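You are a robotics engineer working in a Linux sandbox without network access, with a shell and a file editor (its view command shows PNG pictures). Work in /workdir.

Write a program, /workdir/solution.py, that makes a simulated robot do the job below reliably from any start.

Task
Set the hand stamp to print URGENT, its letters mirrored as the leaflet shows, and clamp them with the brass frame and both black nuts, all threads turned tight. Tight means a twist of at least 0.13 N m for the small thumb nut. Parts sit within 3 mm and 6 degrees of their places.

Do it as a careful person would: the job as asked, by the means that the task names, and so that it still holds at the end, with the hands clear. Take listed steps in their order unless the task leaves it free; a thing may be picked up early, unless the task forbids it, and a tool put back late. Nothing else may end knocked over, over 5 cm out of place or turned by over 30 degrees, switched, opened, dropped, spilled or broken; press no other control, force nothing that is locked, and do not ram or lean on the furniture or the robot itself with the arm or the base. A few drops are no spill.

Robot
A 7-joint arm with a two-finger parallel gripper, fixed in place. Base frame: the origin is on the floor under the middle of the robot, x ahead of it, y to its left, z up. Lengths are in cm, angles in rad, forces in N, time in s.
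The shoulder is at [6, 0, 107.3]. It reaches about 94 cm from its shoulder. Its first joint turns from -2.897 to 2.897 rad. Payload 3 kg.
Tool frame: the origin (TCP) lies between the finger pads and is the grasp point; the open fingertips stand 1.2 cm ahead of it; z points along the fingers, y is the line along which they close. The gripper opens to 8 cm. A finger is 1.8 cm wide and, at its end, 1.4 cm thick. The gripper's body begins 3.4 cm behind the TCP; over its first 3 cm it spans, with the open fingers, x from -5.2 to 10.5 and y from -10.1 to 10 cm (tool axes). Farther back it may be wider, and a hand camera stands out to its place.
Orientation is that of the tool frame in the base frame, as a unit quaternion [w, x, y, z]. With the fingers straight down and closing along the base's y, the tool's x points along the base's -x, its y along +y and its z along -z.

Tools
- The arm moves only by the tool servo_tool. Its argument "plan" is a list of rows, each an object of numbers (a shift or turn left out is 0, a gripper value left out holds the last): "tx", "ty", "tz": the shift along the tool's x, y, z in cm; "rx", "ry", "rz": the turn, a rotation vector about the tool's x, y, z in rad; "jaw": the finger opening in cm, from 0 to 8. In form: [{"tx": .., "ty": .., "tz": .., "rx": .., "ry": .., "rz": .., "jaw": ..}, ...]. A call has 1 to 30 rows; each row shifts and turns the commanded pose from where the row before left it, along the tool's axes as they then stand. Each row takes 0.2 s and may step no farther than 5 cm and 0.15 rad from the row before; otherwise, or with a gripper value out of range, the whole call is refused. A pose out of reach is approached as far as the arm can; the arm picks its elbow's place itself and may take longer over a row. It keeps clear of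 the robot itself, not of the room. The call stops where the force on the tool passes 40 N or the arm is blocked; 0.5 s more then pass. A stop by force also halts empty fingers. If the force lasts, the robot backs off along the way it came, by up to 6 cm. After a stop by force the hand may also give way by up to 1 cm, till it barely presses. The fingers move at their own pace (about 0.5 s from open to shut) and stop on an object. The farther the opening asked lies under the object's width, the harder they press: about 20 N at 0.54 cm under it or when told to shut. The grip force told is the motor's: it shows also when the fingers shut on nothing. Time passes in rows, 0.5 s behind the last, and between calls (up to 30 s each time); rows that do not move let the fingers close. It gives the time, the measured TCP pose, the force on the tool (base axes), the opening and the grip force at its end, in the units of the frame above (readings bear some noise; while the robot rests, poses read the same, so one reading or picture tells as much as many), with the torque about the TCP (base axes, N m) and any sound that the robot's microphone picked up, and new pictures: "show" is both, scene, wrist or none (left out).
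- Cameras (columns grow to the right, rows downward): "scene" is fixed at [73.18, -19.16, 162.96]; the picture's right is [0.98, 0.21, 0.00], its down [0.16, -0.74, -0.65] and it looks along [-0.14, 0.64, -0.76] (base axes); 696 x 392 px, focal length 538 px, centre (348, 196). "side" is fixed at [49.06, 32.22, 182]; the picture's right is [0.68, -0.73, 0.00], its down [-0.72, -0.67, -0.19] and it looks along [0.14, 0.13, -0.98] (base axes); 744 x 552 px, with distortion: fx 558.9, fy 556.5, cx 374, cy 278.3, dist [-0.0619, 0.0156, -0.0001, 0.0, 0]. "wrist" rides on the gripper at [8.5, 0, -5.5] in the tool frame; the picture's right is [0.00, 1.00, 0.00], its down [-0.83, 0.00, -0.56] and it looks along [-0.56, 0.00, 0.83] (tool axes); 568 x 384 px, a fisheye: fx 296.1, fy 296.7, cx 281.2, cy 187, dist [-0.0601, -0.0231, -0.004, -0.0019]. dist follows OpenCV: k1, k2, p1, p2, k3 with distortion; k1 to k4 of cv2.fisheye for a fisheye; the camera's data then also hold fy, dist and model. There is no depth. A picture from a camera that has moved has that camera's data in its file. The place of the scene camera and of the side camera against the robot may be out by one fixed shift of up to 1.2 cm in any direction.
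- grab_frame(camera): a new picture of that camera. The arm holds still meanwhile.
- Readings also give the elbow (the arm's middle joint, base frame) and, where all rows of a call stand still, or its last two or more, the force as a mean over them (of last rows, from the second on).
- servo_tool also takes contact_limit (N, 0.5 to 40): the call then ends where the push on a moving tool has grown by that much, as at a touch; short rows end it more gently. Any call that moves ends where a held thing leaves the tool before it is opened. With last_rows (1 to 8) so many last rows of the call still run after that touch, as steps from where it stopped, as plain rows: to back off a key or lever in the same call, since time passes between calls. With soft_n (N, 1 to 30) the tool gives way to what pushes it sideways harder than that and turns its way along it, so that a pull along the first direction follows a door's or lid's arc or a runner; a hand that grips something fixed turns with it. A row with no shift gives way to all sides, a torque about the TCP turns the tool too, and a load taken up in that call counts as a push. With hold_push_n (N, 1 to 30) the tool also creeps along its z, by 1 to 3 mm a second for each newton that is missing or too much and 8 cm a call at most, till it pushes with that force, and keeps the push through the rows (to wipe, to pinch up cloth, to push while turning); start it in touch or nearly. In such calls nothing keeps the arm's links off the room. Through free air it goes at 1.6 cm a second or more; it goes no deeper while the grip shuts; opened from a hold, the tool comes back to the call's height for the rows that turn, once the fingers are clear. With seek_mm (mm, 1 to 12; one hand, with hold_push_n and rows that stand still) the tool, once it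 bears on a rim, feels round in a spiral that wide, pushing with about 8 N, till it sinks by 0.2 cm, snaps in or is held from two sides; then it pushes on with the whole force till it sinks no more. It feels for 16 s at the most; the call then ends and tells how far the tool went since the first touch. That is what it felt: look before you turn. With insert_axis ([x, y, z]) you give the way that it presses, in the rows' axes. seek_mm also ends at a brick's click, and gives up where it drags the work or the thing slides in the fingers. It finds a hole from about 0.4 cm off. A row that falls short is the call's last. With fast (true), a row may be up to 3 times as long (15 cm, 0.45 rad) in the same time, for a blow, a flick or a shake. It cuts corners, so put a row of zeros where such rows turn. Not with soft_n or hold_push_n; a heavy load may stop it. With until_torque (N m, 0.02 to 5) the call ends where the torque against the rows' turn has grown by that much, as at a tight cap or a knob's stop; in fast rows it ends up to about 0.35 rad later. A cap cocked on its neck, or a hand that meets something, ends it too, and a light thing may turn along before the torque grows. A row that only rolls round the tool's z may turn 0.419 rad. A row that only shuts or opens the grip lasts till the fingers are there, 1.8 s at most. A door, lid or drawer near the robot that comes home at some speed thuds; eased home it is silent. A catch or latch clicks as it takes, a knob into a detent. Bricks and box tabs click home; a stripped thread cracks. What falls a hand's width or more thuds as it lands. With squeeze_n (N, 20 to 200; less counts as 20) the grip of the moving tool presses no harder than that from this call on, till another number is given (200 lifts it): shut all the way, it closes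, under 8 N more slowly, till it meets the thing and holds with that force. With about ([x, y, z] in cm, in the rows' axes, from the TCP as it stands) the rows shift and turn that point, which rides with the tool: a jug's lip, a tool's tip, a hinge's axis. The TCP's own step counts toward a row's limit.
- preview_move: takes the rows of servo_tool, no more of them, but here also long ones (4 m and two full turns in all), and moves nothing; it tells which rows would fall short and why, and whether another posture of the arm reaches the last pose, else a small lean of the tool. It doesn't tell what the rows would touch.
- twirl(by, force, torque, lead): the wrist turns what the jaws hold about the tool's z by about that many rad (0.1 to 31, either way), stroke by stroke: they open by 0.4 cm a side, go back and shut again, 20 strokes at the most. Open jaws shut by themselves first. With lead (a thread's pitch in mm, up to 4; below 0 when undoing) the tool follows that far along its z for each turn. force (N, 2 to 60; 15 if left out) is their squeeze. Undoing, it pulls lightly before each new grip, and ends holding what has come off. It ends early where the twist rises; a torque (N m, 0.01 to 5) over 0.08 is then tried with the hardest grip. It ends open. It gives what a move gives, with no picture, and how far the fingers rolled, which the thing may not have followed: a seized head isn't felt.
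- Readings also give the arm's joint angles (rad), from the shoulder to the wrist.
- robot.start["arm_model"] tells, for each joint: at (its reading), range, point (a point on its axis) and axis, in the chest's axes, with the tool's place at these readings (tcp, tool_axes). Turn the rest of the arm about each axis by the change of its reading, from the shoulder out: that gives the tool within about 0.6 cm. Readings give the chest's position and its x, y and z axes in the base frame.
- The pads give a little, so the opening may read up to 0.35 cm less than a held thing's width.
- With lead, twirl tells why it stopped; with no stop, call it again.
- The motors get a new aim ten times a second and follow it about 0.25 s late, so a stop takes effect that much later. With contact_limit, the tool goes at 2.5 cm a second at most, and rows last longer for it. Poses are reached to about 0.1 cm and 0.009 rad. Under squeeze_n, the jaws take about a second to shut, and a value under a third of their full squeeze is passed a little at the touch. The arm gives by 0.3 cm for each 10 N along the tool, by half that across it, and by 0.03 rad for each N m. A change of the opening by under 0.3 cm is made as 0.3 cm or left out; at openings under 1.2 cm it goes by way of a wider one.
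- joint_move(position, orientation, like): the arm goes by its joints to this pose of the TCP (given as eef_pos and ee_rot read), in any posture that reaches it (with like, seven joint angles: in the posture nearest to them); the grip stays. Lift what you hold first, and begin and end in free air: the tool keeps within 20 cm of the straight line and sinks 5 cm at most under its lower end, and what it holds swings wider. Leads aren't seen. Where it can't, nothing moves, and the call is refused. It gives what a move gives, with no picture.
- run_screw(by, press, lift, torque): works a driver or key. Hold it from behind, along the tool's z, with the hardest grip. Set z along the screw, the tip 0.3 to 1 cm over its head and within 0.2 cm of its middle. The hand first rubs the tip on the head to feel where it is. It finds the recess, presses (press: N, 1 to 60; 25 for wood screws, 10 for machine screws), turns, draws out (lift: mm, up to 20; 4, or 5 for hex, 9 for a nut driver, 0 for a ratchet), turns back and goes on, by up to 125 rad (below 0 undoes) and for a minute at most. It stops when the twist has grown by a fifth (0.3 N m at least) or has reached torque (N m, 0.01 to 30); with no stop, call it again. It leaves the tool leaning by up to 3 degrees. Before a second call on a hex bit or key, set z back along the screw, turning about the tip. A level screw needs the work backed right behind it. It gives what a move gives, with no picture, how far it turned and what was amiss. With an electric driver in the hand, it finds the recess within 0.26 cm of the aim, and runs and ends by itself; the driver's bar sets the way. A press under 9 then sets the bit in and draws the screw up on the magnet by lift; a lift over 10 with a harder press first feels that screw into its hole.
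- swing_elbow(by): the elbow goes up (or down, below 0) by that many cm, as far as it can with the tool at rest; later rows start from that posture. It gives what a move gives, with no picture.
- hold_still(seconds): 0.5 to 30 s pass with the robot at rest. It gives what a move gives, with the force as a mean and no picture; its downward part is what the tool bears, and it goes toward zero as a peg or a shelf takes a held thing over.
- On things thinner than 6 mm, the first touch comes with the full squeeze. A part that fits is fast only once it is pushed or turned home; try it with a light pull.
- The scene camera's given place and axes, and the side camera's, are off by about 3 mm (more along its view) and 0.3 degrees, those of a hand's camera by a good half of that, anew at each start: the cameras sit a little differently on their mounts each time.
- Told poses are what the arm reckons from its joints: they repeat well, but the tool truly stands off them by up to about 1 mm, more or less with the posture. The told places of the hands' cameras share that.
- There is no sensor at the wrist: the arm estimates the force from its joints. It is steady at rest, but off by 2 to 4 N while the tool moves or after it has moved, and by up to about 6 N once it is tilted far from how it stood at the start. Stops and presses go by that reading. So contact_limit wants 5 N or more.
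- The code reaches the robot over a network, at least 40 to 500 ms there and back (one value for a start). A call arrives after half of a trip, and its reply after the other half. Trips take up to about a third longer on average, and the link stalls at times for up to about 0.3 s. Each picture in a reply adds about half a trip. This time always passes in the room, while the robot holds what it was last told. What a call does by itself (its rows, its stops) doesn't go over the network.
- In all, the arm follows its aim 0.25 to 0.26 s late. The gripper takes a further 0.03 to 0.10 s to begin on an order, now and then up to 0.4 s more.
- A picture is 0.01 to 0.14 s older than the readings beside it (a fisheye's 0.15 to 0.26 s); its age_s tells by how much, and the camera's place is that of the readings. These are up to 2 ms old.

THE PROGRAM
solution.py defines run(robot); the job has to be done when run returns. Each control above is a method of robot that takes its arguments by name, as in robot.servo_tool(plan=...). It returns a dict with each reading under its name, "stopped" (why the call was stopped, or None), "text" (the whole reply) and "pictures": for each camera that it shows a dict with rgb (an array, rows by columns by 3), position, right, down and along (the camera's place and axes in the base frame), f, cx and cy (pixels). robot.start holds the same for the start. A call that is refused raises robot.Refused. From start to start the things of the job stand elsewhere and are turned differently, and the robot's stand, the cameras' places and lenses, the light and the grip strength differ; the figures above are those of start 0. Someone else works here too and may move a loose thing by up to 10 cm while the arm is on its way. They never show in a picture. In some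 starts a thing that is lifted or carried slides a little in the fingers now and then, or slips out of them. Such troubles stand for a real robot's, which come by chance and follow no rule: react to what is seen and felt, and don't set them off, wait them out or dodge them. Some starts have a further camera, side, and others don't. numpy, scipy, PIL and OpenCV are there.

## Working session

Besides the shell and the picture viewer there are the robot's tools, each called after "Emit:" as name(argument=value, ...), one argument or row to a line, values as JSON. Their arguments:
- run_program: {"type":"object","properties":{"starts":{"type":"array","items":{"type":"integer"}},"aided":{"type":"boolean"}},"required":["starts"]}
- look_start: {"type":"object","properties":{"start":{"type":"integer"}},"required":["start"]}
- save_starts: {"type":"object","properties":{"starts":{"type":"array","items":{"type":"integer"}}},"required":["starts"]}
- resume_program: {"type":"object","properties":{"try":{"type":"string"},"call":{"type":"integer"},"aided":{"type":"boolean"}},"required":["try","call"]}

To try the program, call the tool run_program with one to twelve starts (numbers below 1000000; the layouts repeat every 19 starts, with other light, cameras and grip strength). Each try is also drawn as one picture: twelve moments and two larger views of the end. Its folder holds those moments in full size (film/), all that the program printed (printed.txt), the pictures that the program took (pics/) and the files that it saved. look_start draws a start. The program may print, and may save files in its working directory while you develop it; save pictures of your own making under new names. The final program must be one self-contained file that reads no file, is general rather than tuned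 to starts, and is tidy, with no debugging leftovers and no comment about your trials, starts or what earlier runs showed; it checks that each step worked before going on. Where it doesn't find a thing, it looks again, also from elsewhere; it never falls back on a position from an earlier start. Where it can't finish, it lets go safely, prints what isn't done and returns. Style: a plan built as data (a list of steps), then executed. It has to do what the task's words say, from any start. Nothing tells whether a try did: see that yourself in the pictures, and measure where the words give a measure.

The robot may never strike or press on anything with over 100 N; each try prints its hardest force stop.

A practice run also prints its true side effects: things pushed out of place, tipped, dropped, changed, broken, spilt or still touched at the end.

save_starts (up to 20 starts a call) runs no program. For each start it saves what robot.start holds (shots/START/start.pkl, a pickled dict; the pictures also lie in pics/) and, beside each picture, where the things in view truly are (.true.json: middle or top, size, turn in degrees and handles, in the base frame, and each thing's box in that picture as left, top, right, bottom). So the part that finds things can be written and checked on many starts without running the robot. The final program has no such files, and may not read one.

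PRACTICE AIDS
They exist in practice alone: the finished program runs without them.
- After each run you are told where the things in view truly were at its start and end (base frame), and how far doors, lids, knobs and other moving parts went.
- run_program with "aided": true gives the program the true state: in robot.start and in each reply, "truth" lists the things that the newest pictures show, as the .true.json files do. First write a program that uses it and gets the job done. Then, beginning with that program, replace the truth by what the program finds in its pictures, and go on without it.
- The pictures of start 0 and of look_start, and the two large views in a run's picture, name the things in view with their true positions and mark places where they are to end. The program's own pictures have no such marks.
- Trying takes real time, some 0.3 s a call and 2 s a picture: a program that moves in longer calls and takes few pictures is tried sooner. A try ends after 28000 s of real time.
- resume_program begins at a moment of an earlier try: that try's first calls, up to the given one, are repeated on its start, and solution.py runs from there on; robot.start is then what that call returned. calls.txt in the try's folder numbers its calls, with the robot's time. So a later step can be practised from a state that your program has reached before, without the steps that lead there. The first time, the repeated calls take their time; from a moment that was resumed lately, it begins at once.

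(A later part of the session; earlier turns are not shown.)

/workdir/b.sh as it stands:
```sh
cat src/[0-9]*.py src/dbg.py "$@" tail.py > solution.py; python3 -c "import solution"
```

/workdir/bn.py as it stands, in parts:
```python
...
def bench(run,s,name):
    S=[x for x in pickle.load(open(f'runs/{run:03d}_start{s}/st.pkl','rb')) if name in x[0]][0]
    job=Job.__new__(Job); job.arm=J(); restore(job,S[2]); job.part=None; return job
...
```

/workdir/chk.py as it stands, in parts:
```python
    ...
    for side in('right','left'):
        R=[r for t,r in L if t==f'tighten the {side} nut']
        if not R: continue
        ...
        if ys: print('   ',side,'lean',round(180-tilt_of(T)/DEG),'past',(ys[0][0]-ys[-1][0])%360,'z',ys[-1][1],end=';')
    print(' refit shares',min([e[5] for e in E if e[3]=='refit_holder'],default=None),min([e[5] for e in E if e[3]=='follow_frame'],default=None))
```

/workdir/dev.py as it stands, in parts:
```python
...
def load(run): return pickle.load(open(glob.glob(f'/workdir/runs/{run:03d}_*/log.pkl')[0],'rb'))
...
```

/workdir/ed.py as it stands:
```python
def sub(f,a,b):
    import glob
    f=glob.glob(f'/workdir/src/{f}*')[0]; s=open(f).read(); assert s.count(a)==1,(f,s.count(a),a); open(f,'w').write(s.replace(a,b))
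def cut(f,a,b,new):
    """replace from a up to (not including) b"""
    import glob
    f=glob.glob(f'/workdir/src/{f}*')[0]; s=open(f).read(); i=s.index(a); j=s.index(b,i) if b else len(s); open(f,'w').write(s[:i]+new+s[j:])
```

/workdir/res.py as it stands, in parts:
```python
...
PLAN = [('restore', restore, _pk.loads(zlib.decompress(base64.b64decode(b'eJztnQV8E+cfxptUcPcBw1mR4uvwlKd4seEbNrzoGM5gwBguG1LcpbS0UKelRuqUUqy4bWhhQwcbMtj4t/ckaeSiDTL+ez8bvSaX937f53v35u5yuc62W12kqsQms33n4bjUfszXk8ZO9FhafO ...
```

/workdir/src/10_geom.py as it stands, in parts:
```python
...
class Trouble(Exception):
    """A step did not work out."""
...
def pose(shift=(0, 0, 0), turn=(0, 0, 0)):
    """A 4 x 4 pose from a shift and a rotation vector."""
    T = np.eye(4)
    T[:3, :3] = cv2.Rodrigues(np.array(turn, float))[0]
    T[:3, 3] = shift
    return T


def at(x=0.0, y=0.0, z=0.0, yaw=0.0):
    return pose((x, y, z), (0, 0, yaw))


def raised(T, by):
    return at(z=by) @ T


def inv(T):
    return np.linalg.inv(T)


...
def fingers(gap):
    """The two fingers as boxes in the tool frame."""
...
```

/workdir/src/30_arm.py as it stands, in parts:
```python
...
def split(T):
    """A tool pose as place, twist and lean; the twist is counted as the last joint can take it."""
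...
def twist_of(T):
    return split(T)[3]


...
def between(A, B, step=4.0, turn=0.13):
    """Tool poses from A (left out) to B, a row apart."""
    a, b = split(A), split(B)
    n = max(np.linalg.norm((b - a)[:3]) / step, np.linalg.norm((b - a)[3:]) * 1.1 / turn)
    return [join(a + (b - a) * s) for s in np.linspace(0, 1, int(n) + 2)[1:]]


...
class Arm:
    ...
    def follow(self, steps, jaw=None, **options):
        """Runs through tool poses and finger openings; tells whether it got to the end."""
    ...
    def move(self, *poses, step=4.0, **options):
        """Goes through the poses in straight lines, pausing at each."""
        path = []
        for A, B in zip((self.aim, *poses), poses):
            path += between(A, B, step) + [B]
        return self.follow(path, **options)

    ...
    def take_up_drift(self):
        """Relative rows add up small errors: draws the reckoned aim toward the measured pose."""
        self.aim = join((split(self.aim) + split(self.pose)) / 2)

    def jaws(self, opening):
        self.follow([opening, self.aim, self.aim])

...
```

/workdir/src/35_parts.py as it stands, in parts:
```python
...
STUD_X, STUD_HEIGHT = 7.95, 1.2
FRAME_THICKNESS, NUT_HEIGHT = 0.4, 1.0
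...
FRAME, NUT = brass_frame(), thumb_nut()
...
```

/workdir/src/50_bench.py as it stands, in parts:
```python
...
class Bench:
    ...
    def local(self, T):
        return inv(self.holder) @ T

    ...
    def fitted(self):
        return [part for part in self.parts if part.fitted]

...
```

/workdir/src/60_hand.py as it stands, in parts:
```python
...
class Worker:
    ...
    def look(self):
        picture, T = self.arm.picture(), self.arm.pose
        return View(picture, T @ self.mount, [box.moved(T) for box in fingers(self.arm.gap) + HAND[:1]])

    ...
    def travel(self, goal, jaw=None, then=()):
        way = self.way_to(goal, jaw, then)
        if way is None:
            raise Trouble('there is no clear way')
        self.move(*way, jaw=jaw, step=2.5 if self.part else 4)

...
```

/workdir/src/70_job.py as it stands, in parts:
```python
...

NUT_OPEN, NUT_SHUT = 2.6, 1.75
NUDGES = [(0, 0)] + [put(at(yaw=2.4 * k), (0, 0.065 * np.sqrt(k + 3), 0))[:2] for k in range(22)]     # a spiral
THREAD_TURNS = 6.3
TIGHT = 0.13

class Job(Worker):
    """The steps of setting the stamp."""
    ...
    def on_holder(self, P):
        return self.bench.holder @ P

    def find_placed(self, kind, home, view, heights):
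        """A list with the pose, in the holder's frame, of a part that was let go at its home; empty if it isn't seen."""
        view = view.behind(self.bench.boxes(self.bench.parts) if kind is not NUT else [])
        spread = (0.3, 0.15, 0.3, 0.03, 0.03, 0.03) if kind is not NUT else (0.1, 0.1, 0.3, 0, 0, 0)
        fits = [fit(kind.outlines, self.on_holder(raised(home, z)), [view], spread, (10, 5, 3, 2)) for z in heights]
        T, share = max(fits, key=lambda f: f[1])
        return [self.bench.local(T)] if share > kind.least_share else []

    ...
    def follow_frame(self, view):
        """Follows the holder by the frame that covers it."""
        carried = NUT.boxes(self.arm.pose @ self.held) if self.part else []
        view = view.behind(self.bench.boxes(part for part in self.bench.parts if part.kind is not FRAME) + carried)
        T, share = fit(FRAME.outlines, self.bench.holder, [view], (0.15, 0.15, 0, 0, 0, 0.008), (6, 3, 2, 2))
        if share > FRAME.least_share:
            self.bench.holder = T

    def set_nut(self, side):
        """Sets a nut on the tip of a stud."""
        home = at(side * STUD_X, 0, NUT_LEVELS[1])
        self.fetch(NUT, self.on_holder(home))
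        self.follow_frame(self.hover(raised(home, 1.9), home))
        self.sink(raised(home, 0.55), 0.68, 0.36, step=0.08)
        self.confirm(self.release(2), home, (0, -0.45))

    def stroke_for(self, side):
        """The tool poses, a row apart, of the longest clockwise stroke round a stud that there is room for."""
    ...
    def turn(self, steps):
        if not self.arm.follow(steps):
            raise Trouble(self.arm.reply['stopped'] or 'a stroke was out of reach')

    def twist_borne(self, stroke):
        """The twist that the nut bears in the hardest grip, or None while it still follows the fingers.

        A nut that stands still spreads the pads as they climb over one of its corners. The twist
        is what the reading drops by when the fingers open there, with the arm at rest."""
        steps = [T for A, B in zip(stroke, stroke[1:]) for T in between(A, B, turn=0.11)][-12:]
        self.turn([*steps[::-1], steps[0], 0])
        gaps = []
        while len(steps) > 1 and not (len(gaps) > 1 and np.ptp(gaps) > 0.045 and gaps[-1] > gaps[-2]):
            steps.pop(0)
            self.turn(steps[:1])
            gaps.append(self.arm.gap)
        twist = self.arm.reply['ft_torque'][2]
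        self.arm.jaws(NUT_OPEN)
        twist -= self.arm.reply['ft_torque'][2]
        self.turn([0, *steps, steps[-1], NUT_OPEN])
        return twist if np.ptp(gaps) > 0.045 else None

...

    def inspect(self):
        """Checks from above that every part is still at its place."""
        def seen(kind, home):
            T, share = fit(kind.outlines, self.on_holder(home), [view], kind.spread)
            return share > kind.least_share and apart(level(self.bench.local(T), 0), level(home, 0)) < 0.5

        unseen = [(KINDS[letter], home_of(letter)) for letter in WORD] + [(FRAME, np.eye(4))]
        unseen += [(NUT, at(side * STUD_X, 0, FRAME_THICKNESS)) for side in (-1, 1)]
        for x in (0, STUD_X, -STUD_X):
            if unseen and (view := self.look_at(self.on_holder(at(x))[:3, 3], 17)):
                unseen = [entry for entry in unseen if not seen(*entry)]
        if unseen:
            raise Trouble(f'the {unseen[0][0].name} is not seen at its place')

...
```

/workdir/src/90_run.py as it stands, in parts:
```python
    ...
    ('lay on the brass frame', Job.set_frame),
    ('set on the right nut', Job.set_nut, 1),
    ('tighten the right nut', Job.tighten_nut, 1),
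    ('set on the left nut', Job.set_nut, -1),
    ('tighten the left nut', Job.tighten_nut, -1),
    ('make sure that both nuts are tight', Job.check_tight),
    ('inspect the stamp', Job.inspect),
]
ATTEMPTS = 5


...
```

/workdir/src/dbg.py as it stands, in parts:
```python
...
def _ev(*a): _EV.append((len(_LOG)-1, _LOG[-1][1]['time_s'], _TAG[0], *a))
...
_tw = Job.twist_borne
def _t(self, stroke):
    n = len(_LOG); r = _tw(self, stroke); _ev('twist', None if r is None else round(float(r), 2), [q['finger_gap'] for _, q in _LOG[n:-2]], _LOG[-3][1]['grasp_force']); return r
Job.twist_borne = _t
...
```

```bash
cd /workdir && cat src/35_parts.py src/50_bench.py; cat ed.py dev.py; ls runs | tail -30
```

```text
# ---------------------------------------------------------------- the things of the job

# The blocks' widths and the corners of their raised, mirrored letters (x, y in 0.1 mm).
LETTERS = {
    'U': (1.8, [[-77, 75, -77, -17, -70, -39, -51, -60, -17, -73, 17, -73, 51, -60, 70, -39, 77, -17, 77, 75,
                 49, 75, 49, -19, 38, -34, 16, -45, -16, -45, -38, -34, -49, -19, -49, 75]]),
    'R': (1.7, [[72, 74, -11, 74, -40, 68, -64, 50, -72, 26, -61, 2, -33, -16, -19, -14, -71, -74, -37, -74,
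                 13, -19, 44, -19, 44, -74, 72, -74], [44, 46, 44, 9, -18, 9, -47, 27, -19, 46]]),
    'G': (1.9, [[-82, 8, -81, -30, -64, -54, -30, -72, 12, -74, 51, -62, 76, -36, 82, 5, 74, 40, 46, 65, 6, 75,
                 -35, 70, -70, 49, -53, 29, -19, 46, 17, 46, 45, 33, 54, 12, 51, -27, 26, -44, -11, -47,
                 -38, -37, -48, -22, -3, -20, -3, 8]]),
    'E': (1.5, [[-61, 75, -61, 47, 32, 47, 32, 17, -46, 17, -46, -11, 32, -11, 32, -47, -61, -47, -61, -75,
                 61, -75, 61, 75]]),
    'N': (2.0, [[-86, 74, -86, -74, -62, -74, 59, 36, 59, -74, 86, -74, 86, 74, 62, 74, -59, -36, -59, 74]]),
    'T': (1.6, [[-67, 75, -67, 47, -14, 47, -14, -75, 14, -75, 14, 47, 67, 47, 67, 75]]),
    'F': (1.4, [[-55, 75, -55, 47, 28, 47, 28, 15, -41, 15, -41, -13, 28, -13, 28, -75, 55, -75, 55, 75]]),
    'C': (1.8, [[-55, -58, -20, -73, 15, -73, 48, -58, 68, -32, 71, 4, 66, 36, 42, 62, 7, 75, -30, 72, -67, 48,
                 -49, 32, -14, 49, 21, 44, 41, 27, 44, -1, 40, -28, 18, -44, -11, -48, -34, -41]]),
}
WORD = 'URGENT'

# The holder's frame lies in the middle of its top face, x to the right and y away from the robot.
TABLE = 74.0
HOLDER_HEIGHT = 8.2
CHANNEL_END, CHANNEL_DEPTH = 5.3, 0.8
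STUD_X, STUD_HEIGHT = 7.95, 1.2
FRAME_THICKNESS, NUT_HEIGHT = 0.4, 1.0
NUT_LEVELS = (FRAME_THICKNESS, STUD_HEIGHT - 0.35, 1.6)     # on the frame, a stud's tip or the letters
HOLDER_FACE = Outline([rectangle(9.3, 1.8)], 0, 'blue')
STAND = [Box((-9.3, 9.3), (-1.8, 1.8), (-0.6, 0)),
         Box((-10.4, 10.4), (-2.9, 2.9), (-HOLDER_HEIGHT, -0.6)),
         Box((-12.3, 12.3), (-1.5, 1.5), (-HOLDER_HEIGHT, -6.5))]
STAND += [Box((x - 0.2, x + 0.2), (-0.2, 0.2), (0, STUD_HEIGHT)) for x in (-STUD_X, STUD_X)]
LEAFLET_WIDTH, LEAFLET_HEIGHT, LEAFLET_LEAN = 42.0, 29.7, 26 * DEG

PAD = grid(pose((0, 0, 0.3), (np.pi / 2, 0, 0)), 0.9, 0.9, 0.05).reshape(-1, 3)


def pinch(point, bite, yaw, lean=0.0):
    """The tool pose whose pads reach down by bite below a point and are centred there (angles in degrees)."""
    T = at(yaw=yaw * DEG) @ pose(turn=(0, lean * DEG, 0)) @ DOWN
    pad = put(T, PAD)
    low = pad[:, 2].min()
    middle = pad[pad[:, 2] < low + bite].mean(0)
    return pose(point - np.r_[middle[:2], low + bite]) @ T


PLAY = 1.2      # how much wider than a part the fingers open round it
TIPPING = 70 * DEG


@dataclass(eq=False)
class Grip:
    """A tool pose in a part's frame, with the part's width between the pads."""
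    tool: np.ndarray
    width: float
    cost: float = 0.0
    across: bool = True     # the fingers close across the holder
    skew: tuple = (0, 0, 0)  # the turn that they give the part as they close

    def turned(self, P):
        """The pose that a part at P has once it is gripped."""
        return P @ pose(self.tool[:3, 3], self.skew) @ pose(-self.tool[:3, 3])

    @property
    def opening(self):
        return self.width + PLAY + min(1.0, 3 * np.linalg.norm(self.skew))


@dataclass(eq=False)
class Kind:
    """The make of a part; its frame lies in the middle of its underside."""
    name: str
    shape: list
    outlines: list
    turns: tuple            # the turns that leave it looking the same
    grips: list             # with which it can be fitted
    rough_grips: list       # with which it can only be moved on the table
    least_share: float = 0.4    # of its edges that must agree with a picture
    spread: tuple = FLAT
    upright: 'Kind' = None  # what it is once it is stood up again, if it has fallen over

    def skin(self):
        return np.vstack([box.skin(0.4) for box in self.shape])

    def boxes(self, T):
        return [box.moved(T) for box in self.shape]


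@dataclass(eq=False)
class Part:
    kind: Kind
    pose: np.ndarray
    fitted: bool = False
    seen_from: float = 0.0
    turns: float = 0.0      # that a nut has been given on its stud
    twists: tuple = ()      # that it has borne without turning
    upside_down: bool = False   # a nut looks the same either way up, but has its thread at one end only

    @property
    def twist(self):
        return np.mean(self.twists[-3:]) if self.twists else 0.0

    @property
    def tipping_grips(self):
        """The grips for turning the part toward upright; none if it is upright."""
        return self.kind.grips if self.kind.upright else NUT_TIPPING if self.upside_down else []


def rough_grips(top, bite, widths):
    """Grips from all sides on a small part; the skew ones turn it into line as they close."""
    grips = []
    for yaw, lean, skew, roll in itertools.product((0, 90, 180, 270), (0, 20, 40, -15), (0, -15, 15, -30, 30, 44), (0, -9, 9)):
        turn = turn_of(at(yaw=(yaw + skew) * DEG) @ pose(turn=(roll * DEG, 0, 0)) @ at(yaw=-yaw * DEG))
        cost = max(lean / 40, -lean / 10) + abs(skew) / 15 + abs(roll) / 5
        grips.append(Grip(pinch((0, 0, top), bite, yaw, lean), widths[yaw % 180 == 0], cost, skew=turn))
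    return grips


def tipping_grips(point, bite, width):
    """Grips from which the hand can tip a part by TIPPING so that its +x side comes up."""
    return [Grip(pinch(point, bite, yaw, lean), width) for yaw, lean in ((0, 45), (180, -25))]


def letter_block(letter):
    width, loops = LETTERS[letter]
    xs = (-width / 2, width / 2)
    shape = [Box(xs, (-1.2, 1.2), (0, 0.8)), Box(xs, (-0.9, 0.9), (0.8, 2.2)),
             Box((0.15 - width / 2, width / 2 - 0.15), (-0.75, 0.75), (2.2, 2.4))]
    glyph = Outline([np.reshape(loop, (-1, 2)) / 100 for loop in loops], 2.4, 'red', wall=0.2, step=0.1, trim=0.06)
    grips = [Grip(pinch((min(0, width - 1.85) / 2, 0, 2.2), 0.9, yaw), 1.8) for yaw in (0, 180)]
    grips += [Grip(pinch((0, 0, 2.2), 0.66, yaw, lean), width, 1 + lean / 30, False)
              for yaw, lean in ((90, 0), (-90, 0), (-90, 20), (-90, 35))]
    turns = (0, np.pi) if letter == 'N' else (0,)
    return Kind(letter, shape, [glyph], turns, grips, rough_grips(2.2, 0.9, (width, 1.8)), 0.6)


def brass_frame():
    zs = (0, FRAME_THICKNESS)
    shape = [Box(side * np.array([5.3, 9.3]), (-1.8, 1.8), zs) for side in (-1, 1)]
    shape += [Box((-5.3, 5.3), side * np.array([0.93, 1.8]), zs) for side in (-1, 1)]
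    loops = [rectangle(9.3, 1.8), rectangle(5.31, 0.93)[::-1]]
    loops += [circle(0.25, x, 8)[::-1] for x in (-STUD_X, STUD_X)]
    grips = [Grip(pinch((x, 0, FRAME_THICKNESS), 0.8, yaw), 3.6, abs(x) / 4) for x in (0, -2.5, 2.5) for yaw in (0, 180)]
    grips += [Grip(pinch((x, 0, FRAME_THICKNESS), bite, yaw, lean), 4.0, cost, False)
              for lean, bite, cost in ((34, 0.65, 2), (26, 0.56, 3)) for x in (-7.3, 7.3) for yaw in (-90, 90)]
    return Kind('frame', shape, [Outline(loops, FRAME_THICKNESS, 'brass')], (0, np.pi), grips, grips, 0.4, (1, 1, 0.3, 0.005, 0.01, 0.1))


def thumb_nut():
    shape = [Box((-1.07, 1.07), (-1.07, 1.07), (0, NUT_HEIGHT))]
    outlines = [Outline([circle(1.07, count=24)], NUT_HEIGHT, 'warm', -1, wall=NUT_HEIGHT),
                Outline([circle(0.27, count=12)], NUT_HEIGHT, 'blue', -1)]

    def grip(yaw, lean):
        return Grip(pinch((0, 0, NUT_HEIGHT), 0.72, yaw, lean), 2.14, max(lean / 30, -lean / 12))

    grips = [grip(*angles) for angles in ((0, 0), (90, 0), (180, 0), (255, 25), (255, 33), (255, 45))]
    rough = [grip(0, lean) for lean in (0, 12, 25, 29, 33, 38, 45, -15, -21, -26)]
    return Kind('nut', shape, outlines, tuple(np.arange(24) * 15 * DEG), grips, rough, 0.45, (1, 1, 0, 0, 0, 0))


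FRAME, NUT = brass_frame(), thumb_nut()
NUT_TIPPING = tipping_grips((0.25, 0, NUT_HEIGHT), 0.7, 2.14)
REST_HEIGHT = 1.4
REST_SHAPE = [Box(side * np.array([5.8, 7.1]), (-2.6, 2.6), (0, REST_HEIGHT)) for side in (-1, 1)]
FRAME_REST = Kind('rest', REST_SHAPE + [Box((-5.8, 5.8), (-0.6, 0.6), (0, 0.5))], [], (0,), [], [])
KINDS = {letter: letter_block(letter) for letter in LETTERS}


def fallen(kind, way, shape, tilt, yaw, grip_x, grip_width):
    """A part that has tipped over toward +x by tilt degrees; its grips are those for standing it up."""
    T = pose(turn=(0, tilt * DEG, 0)) @ at(yaw=yaw * DEG)
    points = put(T, np.vstack([box.skin(3) for box in shape]))
    low, high = points.min(0), points.max(0)
    length, width, height = high - low
    T = pose(-np.r_[(low + high)[:2] / 2, low[2]]) @ T
    bite = max(1.0, height - 0.7)
    grips = tipping_grips((grip_x, 0, height), bite, grip_width)
    turns = (0, np.pi) if way == 'face' else (0,)
    return Kind(f'{kind.name} on its {way}', [box.moved(T) for box in shape], [], turns, grips,
                rough_grips(height, bite, (length, width)), upright=kind)


@functools.cache
def fallen_kinds(kind):
    """The ways in which a part can lie after a fall."""
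    if kind is FRAME:
        return []
    if kind is NUT:
        disc = [Box((-1.0, 1.0), (-0.45, 0.45), (0, NUT_HEIGHT), at(yaw=k * np.pi / 4)) for k in range(4)]
        return [fallen(kind, 'rim', disc, 90, 0, 0.3, 2.14)]
    width = LETTERS[kind.name][0]
    return [fallen(kind, 'side', kind.shape, 90, 0, 0.7, 1.8),
            fallen(kind, 'back', kind.shape, 102, 90, 0.45, width),
            fallen(kind, 'face', kind.shape, 180, 90, 0.45, width)]


def home_of(letter):
    """A letter's pose in the holder's frame, with the row closed up to the right."""
    before = sum(LETTERS[other][0] for other in WORD[:WORD.index(letter)])
    return at(CHANNEL_END - before - LETTERS[letter][0] / 2, 0, -CHANNEL_DEPTH)
# ---------------------------------------------------------------- the bench

CELL = 0.4
HAND_SKIN = np.vstack([box.skin(3) for box in HAND + STALK])
STAND_SKIN = np.vstack([box.skin(0.5) for box in STAND])


def leaflet_box(foot, width=LEAFLET_WIDTH):
    """The leaflet with the room behind it, from the middle of its foot."""
    return Box((-width / 2, width / 2), (0, 10), (-5, LEAFLET_HEIGHT), foot @ pose(turn=(-LEAFLET_LEAN, 0, 0)))


class Bench:
    """What the pictures have shown of the table and the things on it."""

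    def __init__(self, holder):
        self.holder = holder
        self.parts = []
        self.map_frame = holder @ at(0, -6, -HOLDER_HEIGHT)
        self.cells = grid(self.map_frame, 46, 32, CELL)
        self.wood, self.paper = np.zeros((2, *self.cells.shape[:2]))
        self.leaflet = leaflet_box(holder @ at(0, 4, -HOLDER_HEIGHT), 70)
        self.clutter = np.zeros((0, 3))
        self.leads = {}         # where a part of a kind was glimpsed or last held
        self.heading = 0.0      # of the part that was last set down

    def local(self, T):
        return inv(self.holder) @ T

    def on_table(self, x, y):
        return self.holder @ at(x, y, -HOLDER_HEIGHT)

    def boxes(self, parts):
        return [box for part in parts for box in part.kind.boxes(part.pose)]

    def loose(self, kind):
        return [part for part in self.parts if not part.fitted and kind in (part.kind, part.kind.upright)]

    def fitted(self):
        return [part for part in self.parts if part.fitted]

    def forget(self, part):
        self.parts = [other for other in self.parts if other is not part]

    def past_stand(self, view):
        return view.behind([box.moved(self.holder) for box in STAND] + self.boxes(self.fitted()))

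    def chart(self, view):
        """Adds what a view shows of bare wood, clutter and the leaflet."""
        view = self.past_stand(view)
        seen = view.sees(self.cells) & (np.linalg.norm(self.cells - view.place, axis=-1) < 2.2 * (view.place[2] - TABLE))
        x, y, _ = np.moveaxis(put(inv(self.holder), self.cells), 2, 0)
        front = seen & (np.abs(x) < 24) & (np.abs(y + 14) < 14)
        if front.sum() < 500:
            return
        wood, red = (ndimage.uniform_filter(view.sample(tone, view.project(self.cells)), 2) for tone in ('wood', 'red'))
        wood, red = wood - np.median(wood[front]), red - np.median(red[front])
        self.wood += seen & (np.abs(wood) < 14) & (np.abs(red) < 9)
        self.paper += seen & (wood < -22)
        unknown = ndimage.binary_opening(self.wood == 0, np.ones((6, 6))) & (np.abs(x) > 15) & (y > -29) & (y < 4)
        self.clutter = self.cells[::2, ::2][unknown[::2, ::2]] + (0, 0, 6.5)
        self.place_leaflet((np.abs(x) < 22) & (y > 2))

    def place_leaflet(self, allowed):
        """Looks for the line where the leaflet's paper meets the wood."""
        evidence = (self.paper - self.wood) / np.maximum(self.paper + self.wood, 1)
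        best = 0.35
        for yaw in np.arange(-30, 31, 1.5) * DEG:
            x, y, _ = np.moveaxis(grid(at(yaw=-yaw), 24, 14, CELL), 2, 0)
            strip = (np.abs(x) < LEAFLET_WIDTH / 2 + 2) & (np.abs(y) < 1.6)
            paper = strip & (np.abs(x) < LEAFLET_WIDTH / 2) & (y > 0)
            score = allowed * cv2.filter2D(evidence, -1, (2.0 * paper - strip) / strip.sum(), borderType=cv2.BORDER_CONSTANT)
            if score.max() > best:
                best = score.max()
                self.leaflet = leaflet_box(at(*self.cells.reshape(-1, 3)[score.argmax()], yaw_of(self.map_frame) + yaw))

    def scan(self, view, with_frame=True):
        """Notes the loose parts that a view shows on the table."""
        view = self.past_stand(view).behind([self.leaflet])
        for kind, T in [*find_letters(view), *find_nuts(view), *(find_frame(view) if with_frame else ())]:
            distance = np.linalg.norm(view.place - T[:3, 3])
            known = [part for part in self.loose(kind) if kind is not NUT or apart(part.pose, T) < 1.5]
            if not is_whole(view, kind, T):
                self.leads[kind] = T[:3, 3]
            elif not known:
                self.parts.append(Part(kind, T, seen_from=distance))
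                if kind is FRAME and T[2, 3] > TABLE + 0.6 * REST_HEIGHT and not self.loose(FRAME_REST):
                    self.parts.append(Part(FRAME_REST, level(T, TABLE)))
            elif distance < known[0].seen_from or apart(known[0].pose, T) > 0.8:
                known[0].kind, known[0].pose, known[0].seen_from = kind, T, distance

    def scan_holder(self, view, kind):
        """Notes a part of a kind that lies astray on the holder."""
        for floor in self.holder[2, 3] + np.array([0, 1.4]):
            found = (find_frame(view, floor) if kind is FRAME else
                     find_nuts(view, floor, (1, 1, 1, 0, 0, 0)) if kind is NUT else find_letters(view, floor, FREE))
            for other, T in found:
                over_holder = (np.abs(self.local(T)[:3, 3]) < (10, 2.6, 2.5)).all()
                if other is kind and over_holder and is_whole(view, kind, T) and all(apart(T, part.pose) > 1 for part in self.parts if part.kind is kind):
                    if kind is NUT:
                        T = level(T, min(self.holder[2, 3] + np.array(NUT_LEVELS), key=lambda z: abs(z - T[2, 3])))
                    self.parts.append(Part(kind, T))
                    return

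    def past_all(self, view, skip=()):
        """A view without the places that the known things cover."""
        boxes = self.boxes(part for part in self.parts if part not in skip and part.kind is not FRAME_REST)
        return self.past_stand(view).behind([self.leaflet] + [box.grown(0.15) for box in boxes])

    def strangers(self, view, kind):
        """Points of the table where an unknown thing lies that looks somewhat like a fallen part of a kind."""
        view, points = self.past_all(view), self.cells + (0, 0, 1.1)
        near = np.linalg.norm(points - view.place, axis=-1) < 1.7 * (view.place[2] - TABLE)
        near &= ndimage.binary_closing(self.wood > 0, np.ones((10, 10)))
        like = np.zeros(near.shape)
        like[near] = likeness(view, kind, points[near])
        blobs = [blob for blob in patches(ndimage.uniform_filter(like, 3) > 0.6, 3) if len(blob) < 90]
        matches = [match_fallen(view, fallen_kinds(kind), self.cells[blob[:, 1], blob[:, 0]].mean(0), STENCIL_YAWS[::3])
                   for blob in sorted(blobs, key=len, reverse=True)[:12]]
        return [T[:3, 3] for score, _, T in sorted(matches, key=lambda match: -match[0]) if score > 0.5]

    def scan_fallen(self, view, kind, point):
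        """Notes a part of a kind that has fallen over at a point; a nut's top is taken to face as it was set down."""
        yaws = self.heading + STENCIL_YAWS[:30] - np.pi / 2 if kind is NUT else STENCIL_YAWS
        score, lying, T = match_fallen(self.past_all(view), fallen_kinds(kind), point, yaws)
        if score > (0.85 if kind is NUT else 0.68):
            self.parts.append(Part(lying, T, seen_from=np.inf))

    def obstacles(self, skip=()):
        return np.vstack([put(self.holder, STAND_SKIN)]
                         + [put(part.pose, part.kind.skin) for part in self.parts if part not in skip])

    def clearance(self, T, gap, points, cargo=()):
        """How far the hand at a pose, with what it carries, stays from the points, the leaflet and the table."""
        skin = put(T, HAND_SKIN)
        least = min(self.leaflet.distance(skin).min() - 0.7, skin[:, 2].min() - TABLE - 0.3)
        points = (points - T[:3, 3]) @ T[:3, :3]
        for box in HAND + STALK + fingers(gap) + list(cargo):
            near = points[(np.abs(points - box.T[:3, 3]) < np.abs(box.T[:3, :3]) @ box.half + 1.5).all(1)]
            least = min(least, box.distance(near).min(initial=1.5))
        return least

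    def allows(self, T, gap, skip=(), margin=0.25):
        return within_reach(T) and self.clearance(T, gap, self.obstacles(skip)) > margin

    def overhang(self, T):
        """A price for the hand's reaching over clutter of unknown height."""
        points = put(inv(T), self.clutter)
        return min(3.0, 0.15 * sum((box.distance(points) < 0.7).sum() for box in HAND + STALK))

    def is_free(self, kind, T):
        """Whether a part at this pose would stand on bare wood, with room round it."""
        x, y, _ = put(inv(self.map_frame) @ T, kind.skin[::7]).T
        bare = ndimage.distance_transform_edt(self.wood > 0) * CELL
        room = ndimage.map_coordinates(bare, [y / CELL + len(bare) // 2, x / CELL + bare.shape[1] // 2], order=0)
        others = self.obstacles()
        return room.min() > 1.5 and min(box.distance(others).min() for box in kind.boxes(T)) > 2.5

    def ways(self, A, B, gap, cargo):
        """Clear ways from one tool pose to another, the lowest first."""
        points = np.vstack([self.obstacles(), self.clutter])

        def forward(T, depth):
            """The pose drawn in front of the holder."""
            return self.holder @ at(y=min(0, -depth - self.local(T)[1, 3])) @ self.local(T)

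        def clear(P, Q):
            upright = np.allclose(P[:2], Q[:2], atol=1e-6) and np.allclose(P[:3, :3], Q[:3, :3], atol=1e-6)
            return upright or all(stretch(T) < 71 and self.clearance(T, gap, points, cargo) > 0.3
                                  for T in between(P, Q, 1.5, 0.15))

        for height, depth in itertools.product((6, 8, 11, 15, 20, 26), (-20, 9, 17, 25)):
            ends = [raised(T, max(0, TABLE + height - T[2, 3])) for T in (A, B)]
            inner = [forward(T, depth) for T in ends]
            if cargo and depth > 0:
                inner[1:] = [raised(inner[1], TABLE + height - inner[1][2, 3]), inner[1]]
            elif cargo and abs(ends[1][2, 3] - ends[0][2, 3]) > 3:
                continue
            way = [A]
            for T in (ends[0], *inner, ends[1], B):
                if not np.allclose(T, way[-1], atol=0.02):
                    way.append(T)
            if all(clear(P, Q) for P, Q in zip(way, way[1:])):
                yield way[1:] or [B]
def sub(f,a,b):
    import glob
    f=glob.glob(f'/workdir/src/{f}*')[0]; s=open(f).read(); assert s.count(a)==1,(f,s.count(a),a); open(f,'w').write(s.replace(a,b))
def cut(f,a,b,new):
    """replace from a up to (not including) b"""
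    import glob
    f=glob.glob(f'/workdir/src/{f}*')[0]; s=open(f).read(); i=s.index(a); j=s.index(b,i) if b else len(s); open(f,'w').write(s[:i]+new+s[j:])
import pickle,glob,sys
exec(''.join(open(f).read() for f in sorted(glob.glob('/workdir/src/[0-9]*.py'))))
np.set_printoptions(precision=3,suppress=True,linewidth=170,sign=' ',floatmode='fixed')
def load(run): return pickle.load(open(glob.glob(f'/workdir/runs/{run:03d}_*/log.pkl')[0],'rb'))
def start(s): return pickle.load(open(f'/workdir/shots/{s}/start.pkl','rb'))
def tool(r): return pose(r['eef_pos'], Rotation.from_quat(np.roll(r['ee_rot'], -1)).as_rotvec())
def view(r,mount=MOUNT):
    T=tool(r); return View(r['pictures']['wrist'],T@mount,[b.moved(T) for b in fingers(r['finger_gap'])+HAND[:1]])
def save(n,im): cv2.imwrite(f'/workdir/v/{n}.png',np.clip(im[...,::-1] if im.ndim==3 else im,0,255).astype(np.uint8))
def ortho(v,T,hx,hy,st):
    uv=v.project(grid(T,hx,hy,st))[::-1].astype(np.float32); return cv2.remap(v.rgb,uv[...,0],uv[...,1],cv2.INTER_CUBIC)
def six(T): return np.r_[T[:3,3],turn_of(T)/DEG]
def tile(ims,cols):
    ims=list(ims)
    while len(ims)%cols: ims.append(ims[0]*0)
    return np.vstack([np.hstack(ims[i:i+cols]) for i in range(0,len(ims),cols)])
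def logs(run): return {int(p.split('start')[1].split('/')[0]):pickle.load(open(p,'rb')) for p in sorted(glob.glob(f'/workdir/runs/{run:03d}_*/log.pkl'))}
def truth(L):
    o={}
    for t,r in L:
        for th in r.get('truth',[]):
            if 'yaw' in th and 'centre' in th: o[th['name']+(str(round(th['centre'][0]))if 'nut' in th['name'] else '')]=at(*th['centre'],th['yaw']*DEG)
    return o
034_start58
034_start59
034_start60
034_start62
035_start60
036_start59
036_start65
036_start66
036_start68
036_start69
037_start71
037_start72
037_start73
037_start75
037_start89
038_start75
039_start71
040_start71
040_start76
040_start77
040_start86
040_start90
040_start93
041_start76
042_start76
043_start76
044_start76
045_start76
046_start76
047_start76
```

```bash
cd /workdir && cp -r src src_bak3 && cat mkres.py && cut -c1-300 res.py && python3 chk.py 40 && cat > /tmp/e1.py <<'EOF'
from ed import *
cut('70', "    def twist_borne(self, stroke):", "    def inspect(self):", '''    def straddle(self, side):
        """Brings the open fingers down round a nut; returns their stroke, at whose end they then stand."""
        stroke = self.stroke_for(side)
        # The open fingers pass the end letter only where they close across the holder.
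        entry = int(np.argmax([abs(self.bench.local(T)[1, 1]) for T in stroke]))
        self.travel(raised(stroke[entry], 2), jaw=NUT_OPEN + 0.3)
        before = self.bench.holder
        self.follow_frame(self.look())
        stroke = [self.bench.holder @ inv(before) @ T for T in stroke]
        self.move(stroke[entry], contact_limit=10)
        self.turn([NUT_OPEN, *stroke[entry:]])
        return stroke

    def wind(self, nut, stroke, turns, shut=NUT_SHUT):
        """Repeats a stroke for so many turns; the open fingers begin and end at its end."""
        cycle = [*stroke[::-1], stroke[0], shut, *stroke[1:], stroke[-1], NUT_OPEN]
        each = (twist_of(stroke[0]) - twist_of(stroke[-1])) / (2 * np.pi)
        for _ in range(int(np.ceil(turns / abs(each)))):
            self.turn(cycle)
            self.arm.take_up_drift()
            nut.turns += each

    def twist_borne(self, stroke, shut=0):
        """The twist that the nut bears along a stroke, or None if it follows the fingers.

        A nut that stands still spreads the pads as they climb over one of its corners. The twist
        is what the reading drops by when the fingers open there, with the arm at rest."""
        steps = [T for A, B in zip(stroke, stroke[1:]) for T in between(A, B, turn=0.11)][-12:]
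        self.turn([*steps[::-1], steps[0], shut])
        gaps = []
        while len(steps) > 1 and not (len(gaps) > 1 and np.ptp(gaps) > CLIMB and gaps[-1] > gaps[-2]):
            steps.pop(0)
            self.turn(steps[:1])
            gaps.append(self.arm.gap)
        twist = self.arm.reply['ft_torque'][2]
        self.arm.jaws(NUT_OPEN)
        twist -= self.arm.reply['ft_torque'][2]
        self.turn(steps)
        return twist if np.ptp(gaps) > CLIMB else None

    def nut_on(self, side):
        nuts = [part for part in self.bench.fitted() if part.kind is NUT]
        return next((nut for nut in nuts if side * self.bench.local(nut.pose)[0, 3] > 0), None)

    def run_down(self, side):
        """Spins the nut most of the way down its stud."""
        if not self.nut_on(side):
            self.set_nut(side)
        nut = self.nut_on(side)
        if nut.turns < FREE_TURNS:
            self.wind(nut, self.straddle(side), FREE_TURNS - nut.turns)
            self.move(raised(self.arm.aim, 2), step=0.9)

    def seat(self, nut, stroke):
        """Turns the nut till it stands still. If it then turns back freely, it has only jammed, and is backed off."""
        self.wind(nut, stroke, THREAD_TURNS - nut.turns)
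        while self.twist_borne(stroke) is None:
            if nut.turns > 2 * THREAD_TURNS:
                nut.fitted, nut.turns = False, 0.0
                raise Trouble('the nut has not caught its thread')
            self.wind(nut, stroke, 0.1, shut=0)
        self.wind(nut, stroke, 0.3, shut=0)
        nut.turns = THREAD_TURNS
        self.turn(stroke[::-1])
        nut.seated = self.twist_borne(stroke[::-1], NUT_GENTLE) is not None
        if not nut.seated:
            self.wind(nut, stroke[::-1], 1.5)
        self.turn(stroke)
        if not nut.seated:
            raise Trouble('the nut jammed without clamping')

    def tighten_nut(self, side):
        """Turns the nut home and then, in the hardest grip, tight."""
        self.run_down(side)
        nut = self.nut_on(side)
        stroke = self.straddle(side)
        if not nut.seated:
            self.seat(nut, stroke)
        for _ in range(8):
            self.wind(nut, stroke, 0.1, shut=0)
            if (twist := self.twist_borne(stroke)) is not None:
                nut.twists += (twist,)
            if len(nut.twists) >= 3 and nut.twist > TIGHT:
                break
        print(f'The nut stands still in the hardest grip and bears {nut.twist:.2f} N m.')
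        self.move(raised(self.arm.aim, 2), step=0.9)
        home = at(side * STUD_X, 0, FRAME_THICKNESS)
        if any(P[2, 3] > FRAME_THICKNESS + 0.3 for P in self.find_placed(NUT, home, self.look(), (0, 0.4))):
            nut.seated, nut.twists = False, ()
            raise Trouble('the nut stands too high')
        nut.pose = self.on_holder(home)

    def check_tight(self):
        """Gives more strokes to a nut that has not borne the twist asked for."""
        for side in (-1, 1):
            if self.nut_on(side).twist < TIGHT:
                self.tighten_nut(side)
            if self.nut_on(side).twist < TIGHT:
                raise Trouble('a nut has borne too little twist')

''')
sub('70', "NUT_OPEN, NUT_SHUT = 2.6, 1.75", "NUT_OPEN, NUT_GENTLE, NUT_SHUT = 2.6, 1.85, 1.75")
sub('70', "THREAD_TURNS = 6.3\n", "FREE_TURNS, THREAD_TURNS = 4.2, 6.3\nCLIMB = 0.045   # by how much a nut's corner spreads the pads\n")
sub('35', "    twists: tuple = ()      # that it has borne without turning\n", "    seated: bool = False    # it has resisted being turned back\n    twists: tuple = ()      # that it has borne without turning\n")
cut('90', "    ('set on the right nut'", "    ('make sure", """    ('set on the left nut', Job.set_nut, -1),
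    ('run the left nut down', Job.run_down, -1),
    ('tighten the left nut', Job.tighten_nut, -1),
    ('set on the right nut', Job.set_nut, 1),
    ('run the right nut down', Job.run_down, 1),
    ('tighten the right nut', Job.tighten_nut, 1),
""")
sub('dbg', """def _t(self, stroke):
    n = len(_LOG); r = _tw(self, stroke); _ev('twist', None""", """def _t(self, stroke, *a):
    n = len(_LOG); r = _tw(self, stroke, *a); _ev('twist' if twist_of(stroke[0]) > twist_of(stroke[-1]) else 'UNDO', None""")
EOF
python3 /tmp/e1.py 2>&1 || (cp /tmp/e1.py e1.py && python3 e1.py && rm e1.py)
```

```text
import pickle,sys,zlib,base64
run,st,name=int(sys.argv[1]),sys.argv[2],sys.argv[3]; n=int(sys.argv[4]) if len(sys.argv)>4 else 99
S=[s for s in pickle.load(open(f'runs/{run:03d}_start{st}/st.pkl','rb')) if name in s[0]][0]
open('res.py','w').write(f'''
import zlib, base64
_k = [s[0] for s in PLAN].index({S[0]!r})
PLAN = [('restore', restore, _pk.loads(zlib.decompress(base64.b64decode({base64.b64encode(zlib.compress(pickle.dumps(S[2])))!r}))))] + PLAN[_k:_k+{n}]
''')
print(f'{run:03d}_start{st}',S[1])

import zlib, base64
_k = [s[0] for s in PLAN].index('tighten the right nut')
PLAN = [('restore', restore, _pk.loads(zlib.decompress(base64.b64decode(b'eJztnQV8E+cfxptUcPcBw1mR4uvwlKd4seEbNrzoGM5gwBguG1LcpbS0UKelRuqUUqy4bWhhQwcbMtj4t/ckaeSiDTL+ez8bvSaX937f53v35u5yuc62W12kqsQms33n4bjUfszXk8ZO9FhafOykMeOm1Row+OvxQ2uNmTR64oiB48cPnOaxNO+A8UMHfz12wsTxkwZP9FjlsdRemNNjaY6xQzjLKg83m3
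== 71 (L14) t=837 grip=25.9
    34 set the letter R stop stopped in row 7: the held thing left the tool; the commanded pose is 
    34 set the letter R TROUBLE stopped in row 7: the held thing left the tool; the commanded pose is 
    158 set on the right nut stop stopped in row 4: the held thing left the tool; the commanded pose is 
    158 set on the right nut TROUBLE stopped in row 4: the held thing left the tool; the commanded pose is 
    169 set on the right nut stop stopped in row 21: the held thing left the tool; the commanded pose is
    169 set on the right nut TROUBLE stopped in row 21: the held thing left the tool; the commanded pose is
    258 set on the left nut TROUBLE the nut slides down its stud, so it is upside down
    302 set on the left nut stop stopped in row 10: the force on the tool changed by as much as was ask
    right lean 0 past 29.0 z 83.1;    left lean 0 past 29.0 z 83.1; refit shares 0.93 0.56
== 76 (L0) t=976 grip=34.8
    12 set the letter U shift U
    right lean 45 past 4.0 z 83.1;    left lean 45 past 33.0 z 83.1; refit shares 0.99 0.65
== 77 (L1) t=671 grip=25.9
    right lean 0 past 33.0 z 83.1;    left lean 0 past 34.0 z 83.1; refit shares 0.92 0.6
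== 86 (L10) t=1100 grip=36.7
    25 set the letter U shift U
    74 set the letter G shift G
    84 set the letter G stop stopped in row 7: the force on the tool changed by as much as was aske
    220 tighten the right nut stop stopped in row 26: the held thing left the tool; the commanded pose is
    220 tighten the right nut TROUBLE stopped in row 26: the held thing left the tool; the commanded pose is
    265 set on the left nut stop stopped in row 13: the held thing left the tool; the commanded pose is
    265 set on the left nut TROUBLE stopped in row 13: the held thing left the tool; the commanded pose is
    287 set on the left nut TROUBLE the nut slides down its stud, so it is upside down
    304 set on the left nut shift nut on its rim
    right lean 45 past 1.0 z 83.1;    left lean 45 past 31.0 z 83.1; refit shares 0.0 0.45
== 90 (L14) t=714 grip=42.7
    230 set on the left nut stop stopped in row 10: the force on the tool changed by as much as was ask
    right lean 0 past 40.0 z 83.1;    left lean 0 past 41.0 z 83.1; refit shares 0.94 0.64
== 93 (L17) t=880 grip=26.8
    12 set the letter U shift U
    72 set the letter E shift E
    75 set the letter E shift E
    172 set on the right nut stop stopped in row 10: the force on the tool changed by as much as was ask
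    right lean 45 past 357.0 z 83.1;    left lean 45 past 30.0 z 83.1; refit shares 0.99 0.54
```

```bash
cd /workdir && grep -n "def \|^[A-Z_, ]* =" src/70_job.py | head -50; cat > xh.py <<'EOF'

def _nut(self):
    self.arm.follow([self.arm.aim], show='wrist')
    p = self.arm.pose[:2, 3]
    r = [th['yaw'] for th in self.arm.reply.get('truth', []) if 'nut' in th['name'] and 'centre' in th and np.linalg.norm(np.array(th['centre'][:2]) - p) < 3]
    return r[0] if r else None
def undo_tests(self, side):
    stroke = self.straddle(side); nut = self.nut_on(side)
    for shut in (1.95, 1.85, 1.75, 0):
        a = _nut(self)
        self.turn(stroke[::-1])
        self.twist_borne(stroke[::-1], shut); e = _EV[-1]
        self.turn(stroke)
        b = _nut(self)
        self.wind(nut, stroke, 0.3, 0)
        print(side, shut, e[3:], a, b, _nut(self))
    self.move(raised(self.arm.aim, 2), step=0.9)
PLAN += [('undo', undo_tests, 1), ('undo', undo_tests, -1)]
EOF
python3 mkres.py 40 76 "inspect" 0 && sh b.sh res.py xh.py
```

```text
5:NUT_OPEN, NUT_GENTLE, NUT_SHUT = 2.6, 1.85, 1.75
6:NUDGES = [(0, 0)] + [put(at(yaw=2.4 * k), (0, 0.065 * np.sqrt(k + 3), 0))[:2] for k in range(22)]     # a spiral
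7:FREE_TURNS, THREAD_TURNS = 4.2, 6.3
8:CLIMB = 0.045   # by how much a nut's corner spreads the pads
9:TIGHT = 0.13
15:    def calibrate(self):
26:    def find_stamp(self):
45:    def find_parts(self):
49:    def refit_holder(self, view, spread=(0.2, 0.2, 0, 0, 0, 0.01), reaches=(6, 3, 2, 2)):
59:    def follow_holder(self, view):
63:    def on_holder(self, P):
66:    def find_placed(self, kind, home, view, heights):
74:    def confirm(self, part, home, heights):
76:        def seated(P):
87:        P = found[-1]
97:    def hover(self, P, home):
104:    def sink(self, start, depth, enough, low_end=(0, 0, 0), step=0.12):
115:    def set_letter(self, letter):
129:    def set_frame(self):
144:    def follow_frame(self, view):
152:    def set_nut(self, side):
160:    def stroke_for(self, side):
164:            def tool(yaw):
167:            def free(yaw):
180:    def turn(self, steps):
184:    def straddle(self, side):
197:    def wind(self, nut, stroke, turns, shut=NUT_SHUT):
206:    def twist_borne(self, stroke, shut=0):
224:    def nut_on(self, side):
228:    def run_down(self, side):
237:    def seat(self, nut, stroke):
255:    def tighten_nut(self, side):
276:    def check_tight(self):
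284:    def inspect(self):
286:        def seen(kind, home):
298:    def withdraw(self):
040_start76 382
```

Emit:
resume_program(
  try="040_start76",
  call=382,
  aided=true,
)

```text
start 76: the program ran to its end; ended at 1294 s after 171 calls; force stops 0; side effects: none; picture: runs/048_start76/film.png
truly, at the start (base frame, cm): letter u block middle [65.1, 45.1, 75.2], turned 155.0 degrees; letter r block middle [45.9, 49.6, 75.2], turned 140.0 degrees; letter g block middle [55.5, 48.9, 75.2], turned 40.0 degrees; letter e block middle [63.8, 28.1, 75.2], turned 162.0 degrees; letter n block middle [59.7, 36.6, 75.2], turned 71.0 degrees; letter t block middle [67.2, 35.5, 75.2], turned -169.0 degrees; brass frame middle [79.7, 33.0, 75.6], turned -50.0 degrees; small thumb nut middle [72.3, 43.6, 74.5], turned 110.0 degrees; small thumb nut middle [68.0, 26.3, 74.5], turned 72.0 degrees; letter f block middle [51.5, 45.4, 75.2], turned -39.0 degrees
truly, at the end (base frame, cm): letter u block middle [79.5, 47.0, 82.6], turned -46.0 degrees; letter r block middle [78.3, 48.3, 82.6], turned -46.0 degrees; letter g block middle [77.0, 49.6, 82.6], turned -46.0 degrees; letter e block middle [75.8, 50.8, 82.6], turned -46.0 degrees; letter n block middle [74.6, 52.0, 82.6], turned 134.0 degrees; letter t block middle [73.3, 53.3, 82.6], turned -46.0 degrees; brass frame middle [76.3, 50.2, 82.4], turned -46.0 degrees; small thumb nut middle [82.0, 44.5, 83.1], turned 110.0 degrees; small thumb nut middle [70.8, 55.9, 83.1], turned 36.0 degrees; stamp holder middle [76.4, 50.2, 79.5], turned -45.0 degrees; letter c block middle [60.9, 46.6, 75.2], turned -49.0 degrees; stamp leaflet middle [90.9, 71.1, 87.3], turned -53.0 degrees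; letter f block middle [51.5, 45.4, 75.2], turned -39.0 degrees; frame rest middle [79.7, 33.0, 74.7], turned -50.0 degrees; red tape gun middle [44.2, 70.2, 76.9], turned 55.0 degrees; sender label middle [99.3, 27.5, 80.5], turned 45.0 degrees
1 1.95 ('UNDO', None, [2.05, 2.05, 2.05, 2.05, 2.05, 2.05, 2.05, 2.05, 2.05, 2.05, 2.05, 2.05], 18.1) 110.0 152.0 109.0
1 1.85 ('UNDO', None, [2.05, 2.05, 2.05, 2.05, 2.05, 2.05, 2.05, 2.05, 2.05, 2.05, 2.05, 2.05], 19.2) 109.0 153.0 109.0
1 1.75 ('UNDO', None, [2.05, 2.05, 2.05, 2.05, 2.05, 2.05, 2.05, 2.05, 2.05, 2.05, 2.05, 2.05], 19.6) 109.0 152.0 109.0
1 0 ('UNDO', None, [2.01, 2.01, 2.01, 2.01, 2.01, 2.01, 2.01, 2.01, 2.01, 2.01, 2.01, 2.01], 34.0) 109.0 152.0 109.0
-1 1.95 ('UNDO', -0.19, [2.09, 2.13, 2.13, 2.09, 2.09, 2.05, 2.05, 2.05, 2.05, 2.09], 21.2) 38.0 39.0 37.0
-1 1.85 ('UNDO', -0.26, [2.09, 2.13, 2.13, 2.09, 2.05, 2.05, 2.05, 2.05, 2.05, 2.09], 21.7) 37.0 38.0 36.0
-1 1.75 ('UNDO', -0.1, [2.09, 2.13, 2.09, 2.09, 2.05, 2.05, 2.05, 2.05, 2.09], 18.8) 36.0 37.0 35.0
-1 0 ('UNDO', -0.32, [2.09, 2.09, 2.09, 2.05, 2.01, 2.01, 2.01, 2.01, 2.05], 33.8) 35.0 37.0 36.0
The stamp is set to URGENT and clamped.
t 1294.2 calls 170 cpu 3
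```

```bash
cd /workdir && cat > /tmp/g.py <<'EOF'
import pickle,glob
seen={}
for p in sorted(glob.glob('runs/0[2-4]*_start*/log.pkl')):
    s=int(p.split('start')[1].split('/')[0])
    try: L=pickle.load(open(p,'rb'))
    except Exception as e: continue
    g=max(r['grasp_force'] for _,r in L)
    import os
    seen.setdefault(s,[]).append((p[5:8],g,len(L),os.path.exists(p.replace('log','st'))))
for s in sorted(seen,key=lambda s:max(x[1] for x in seen[s])): print(s,s%19,seen[s][-2:])
EOF
python3 /tmp/g.py
```

```text
48 10 [('025', 20.6, 292, True), ('026', 20.6, 129, True)]
60 3 [('034', 20.9, 354, True), ('035', 20.8, 183, True)]
58 1 [('033', 22.7, 293, True), ('034', 22.8, 347, True)]
66 9 [('036', 22.8, 357, True)]
44 6 [('023', 22.5, 49, True), ('024', 22.5, 129, True)]
65 8 [('036', 22.9, 467, True)]
75 18 [('037', 22.7, 386, True), ('038', 23.1, 133, True)]
72 15 [('037', 25.7, 330, True)]
71 14 [('039', 25.7, 107, True), ('040', 25.9, 367, True)]
77 1 [('040', 25.9, 274, True)]
69 12 [('036', 26.7, 367, True)]
93 17 [('040', 26.8, 337, True)]
64 7 [('032', 30.5, 138, True), ('033', 31.0, 427, True)]
89 13 [('037', 31.8, 364, True)]
61 4 [('032', 31.9, 1097, True)]
68 11 [('036', 33.8, 373, True)]
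70 13 [('021', 34.6, 254, True)]
59 2 [('034', 34.6, 215, True), ('036', 34.9, 372, True)]
76 0 [('047', 0.2, 25, True), ('048', 34.8, 170, True)]
63 6 [('033', 36.6, 372, True)]
86 10 [('040', 36.7, 422, True)]
57 0 [('032', 37.7, 628, True)]
38 0 [('020', 37.8, 271, False)]
67 10 [('032', 37.8, 751, True)]
24 5 [('028', 38.5, 107, True)]
22 3 [('030', 39.0, 175, True), ('031', 38.7, 347, True)]
45 7 [('020', 39.6, 219, False)]
31 12 [('028', 40.3, 98, True)]
51 13 [('020', 42.4, 40, False)]
90 14 [('040', 42.7, 294, True)]
62 5 [('034', 42.9, 342, True)]
18 18 [('027', 43.4, 45, True)]
27 8 [('028', 43.8, 98, True)]
73 16 [('037', 43.8, 320, True)]
74 17 [('033', 44.9, 465, True)]
```

```bash
cd /workdir && cat > /tmp/e1.py <<'EOF'
from ed import *
sub('70', "NUT_OPEN, NUT_GENTLE, NUT_SHUT = 2.6, 1.85, 1.75", "NUT_OPEN, NUT_SHUT = 2.6, 1.75")
sub('70', "stroke[::-1], NUT_GENTLE)", "stroke[::-1], NUT_SHUT)")
s=open('chk.py').read()
s=s.replace("if t==f'tighten the {side} nut']","if t in (f'tighten the {side} nut',f'run the {side} nut down')]")
s=s.replace("    print(' refit shares'","    print('\\n    ',[(e[3][0],e[4]) for e in E if e[3] in('twist','UNDO')])\n    print('    refit shares'")
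open('chk.py','w').write(s)
EOF
python3 /tmp/e1.py && sh b.sh
```

```text
(no output)
```

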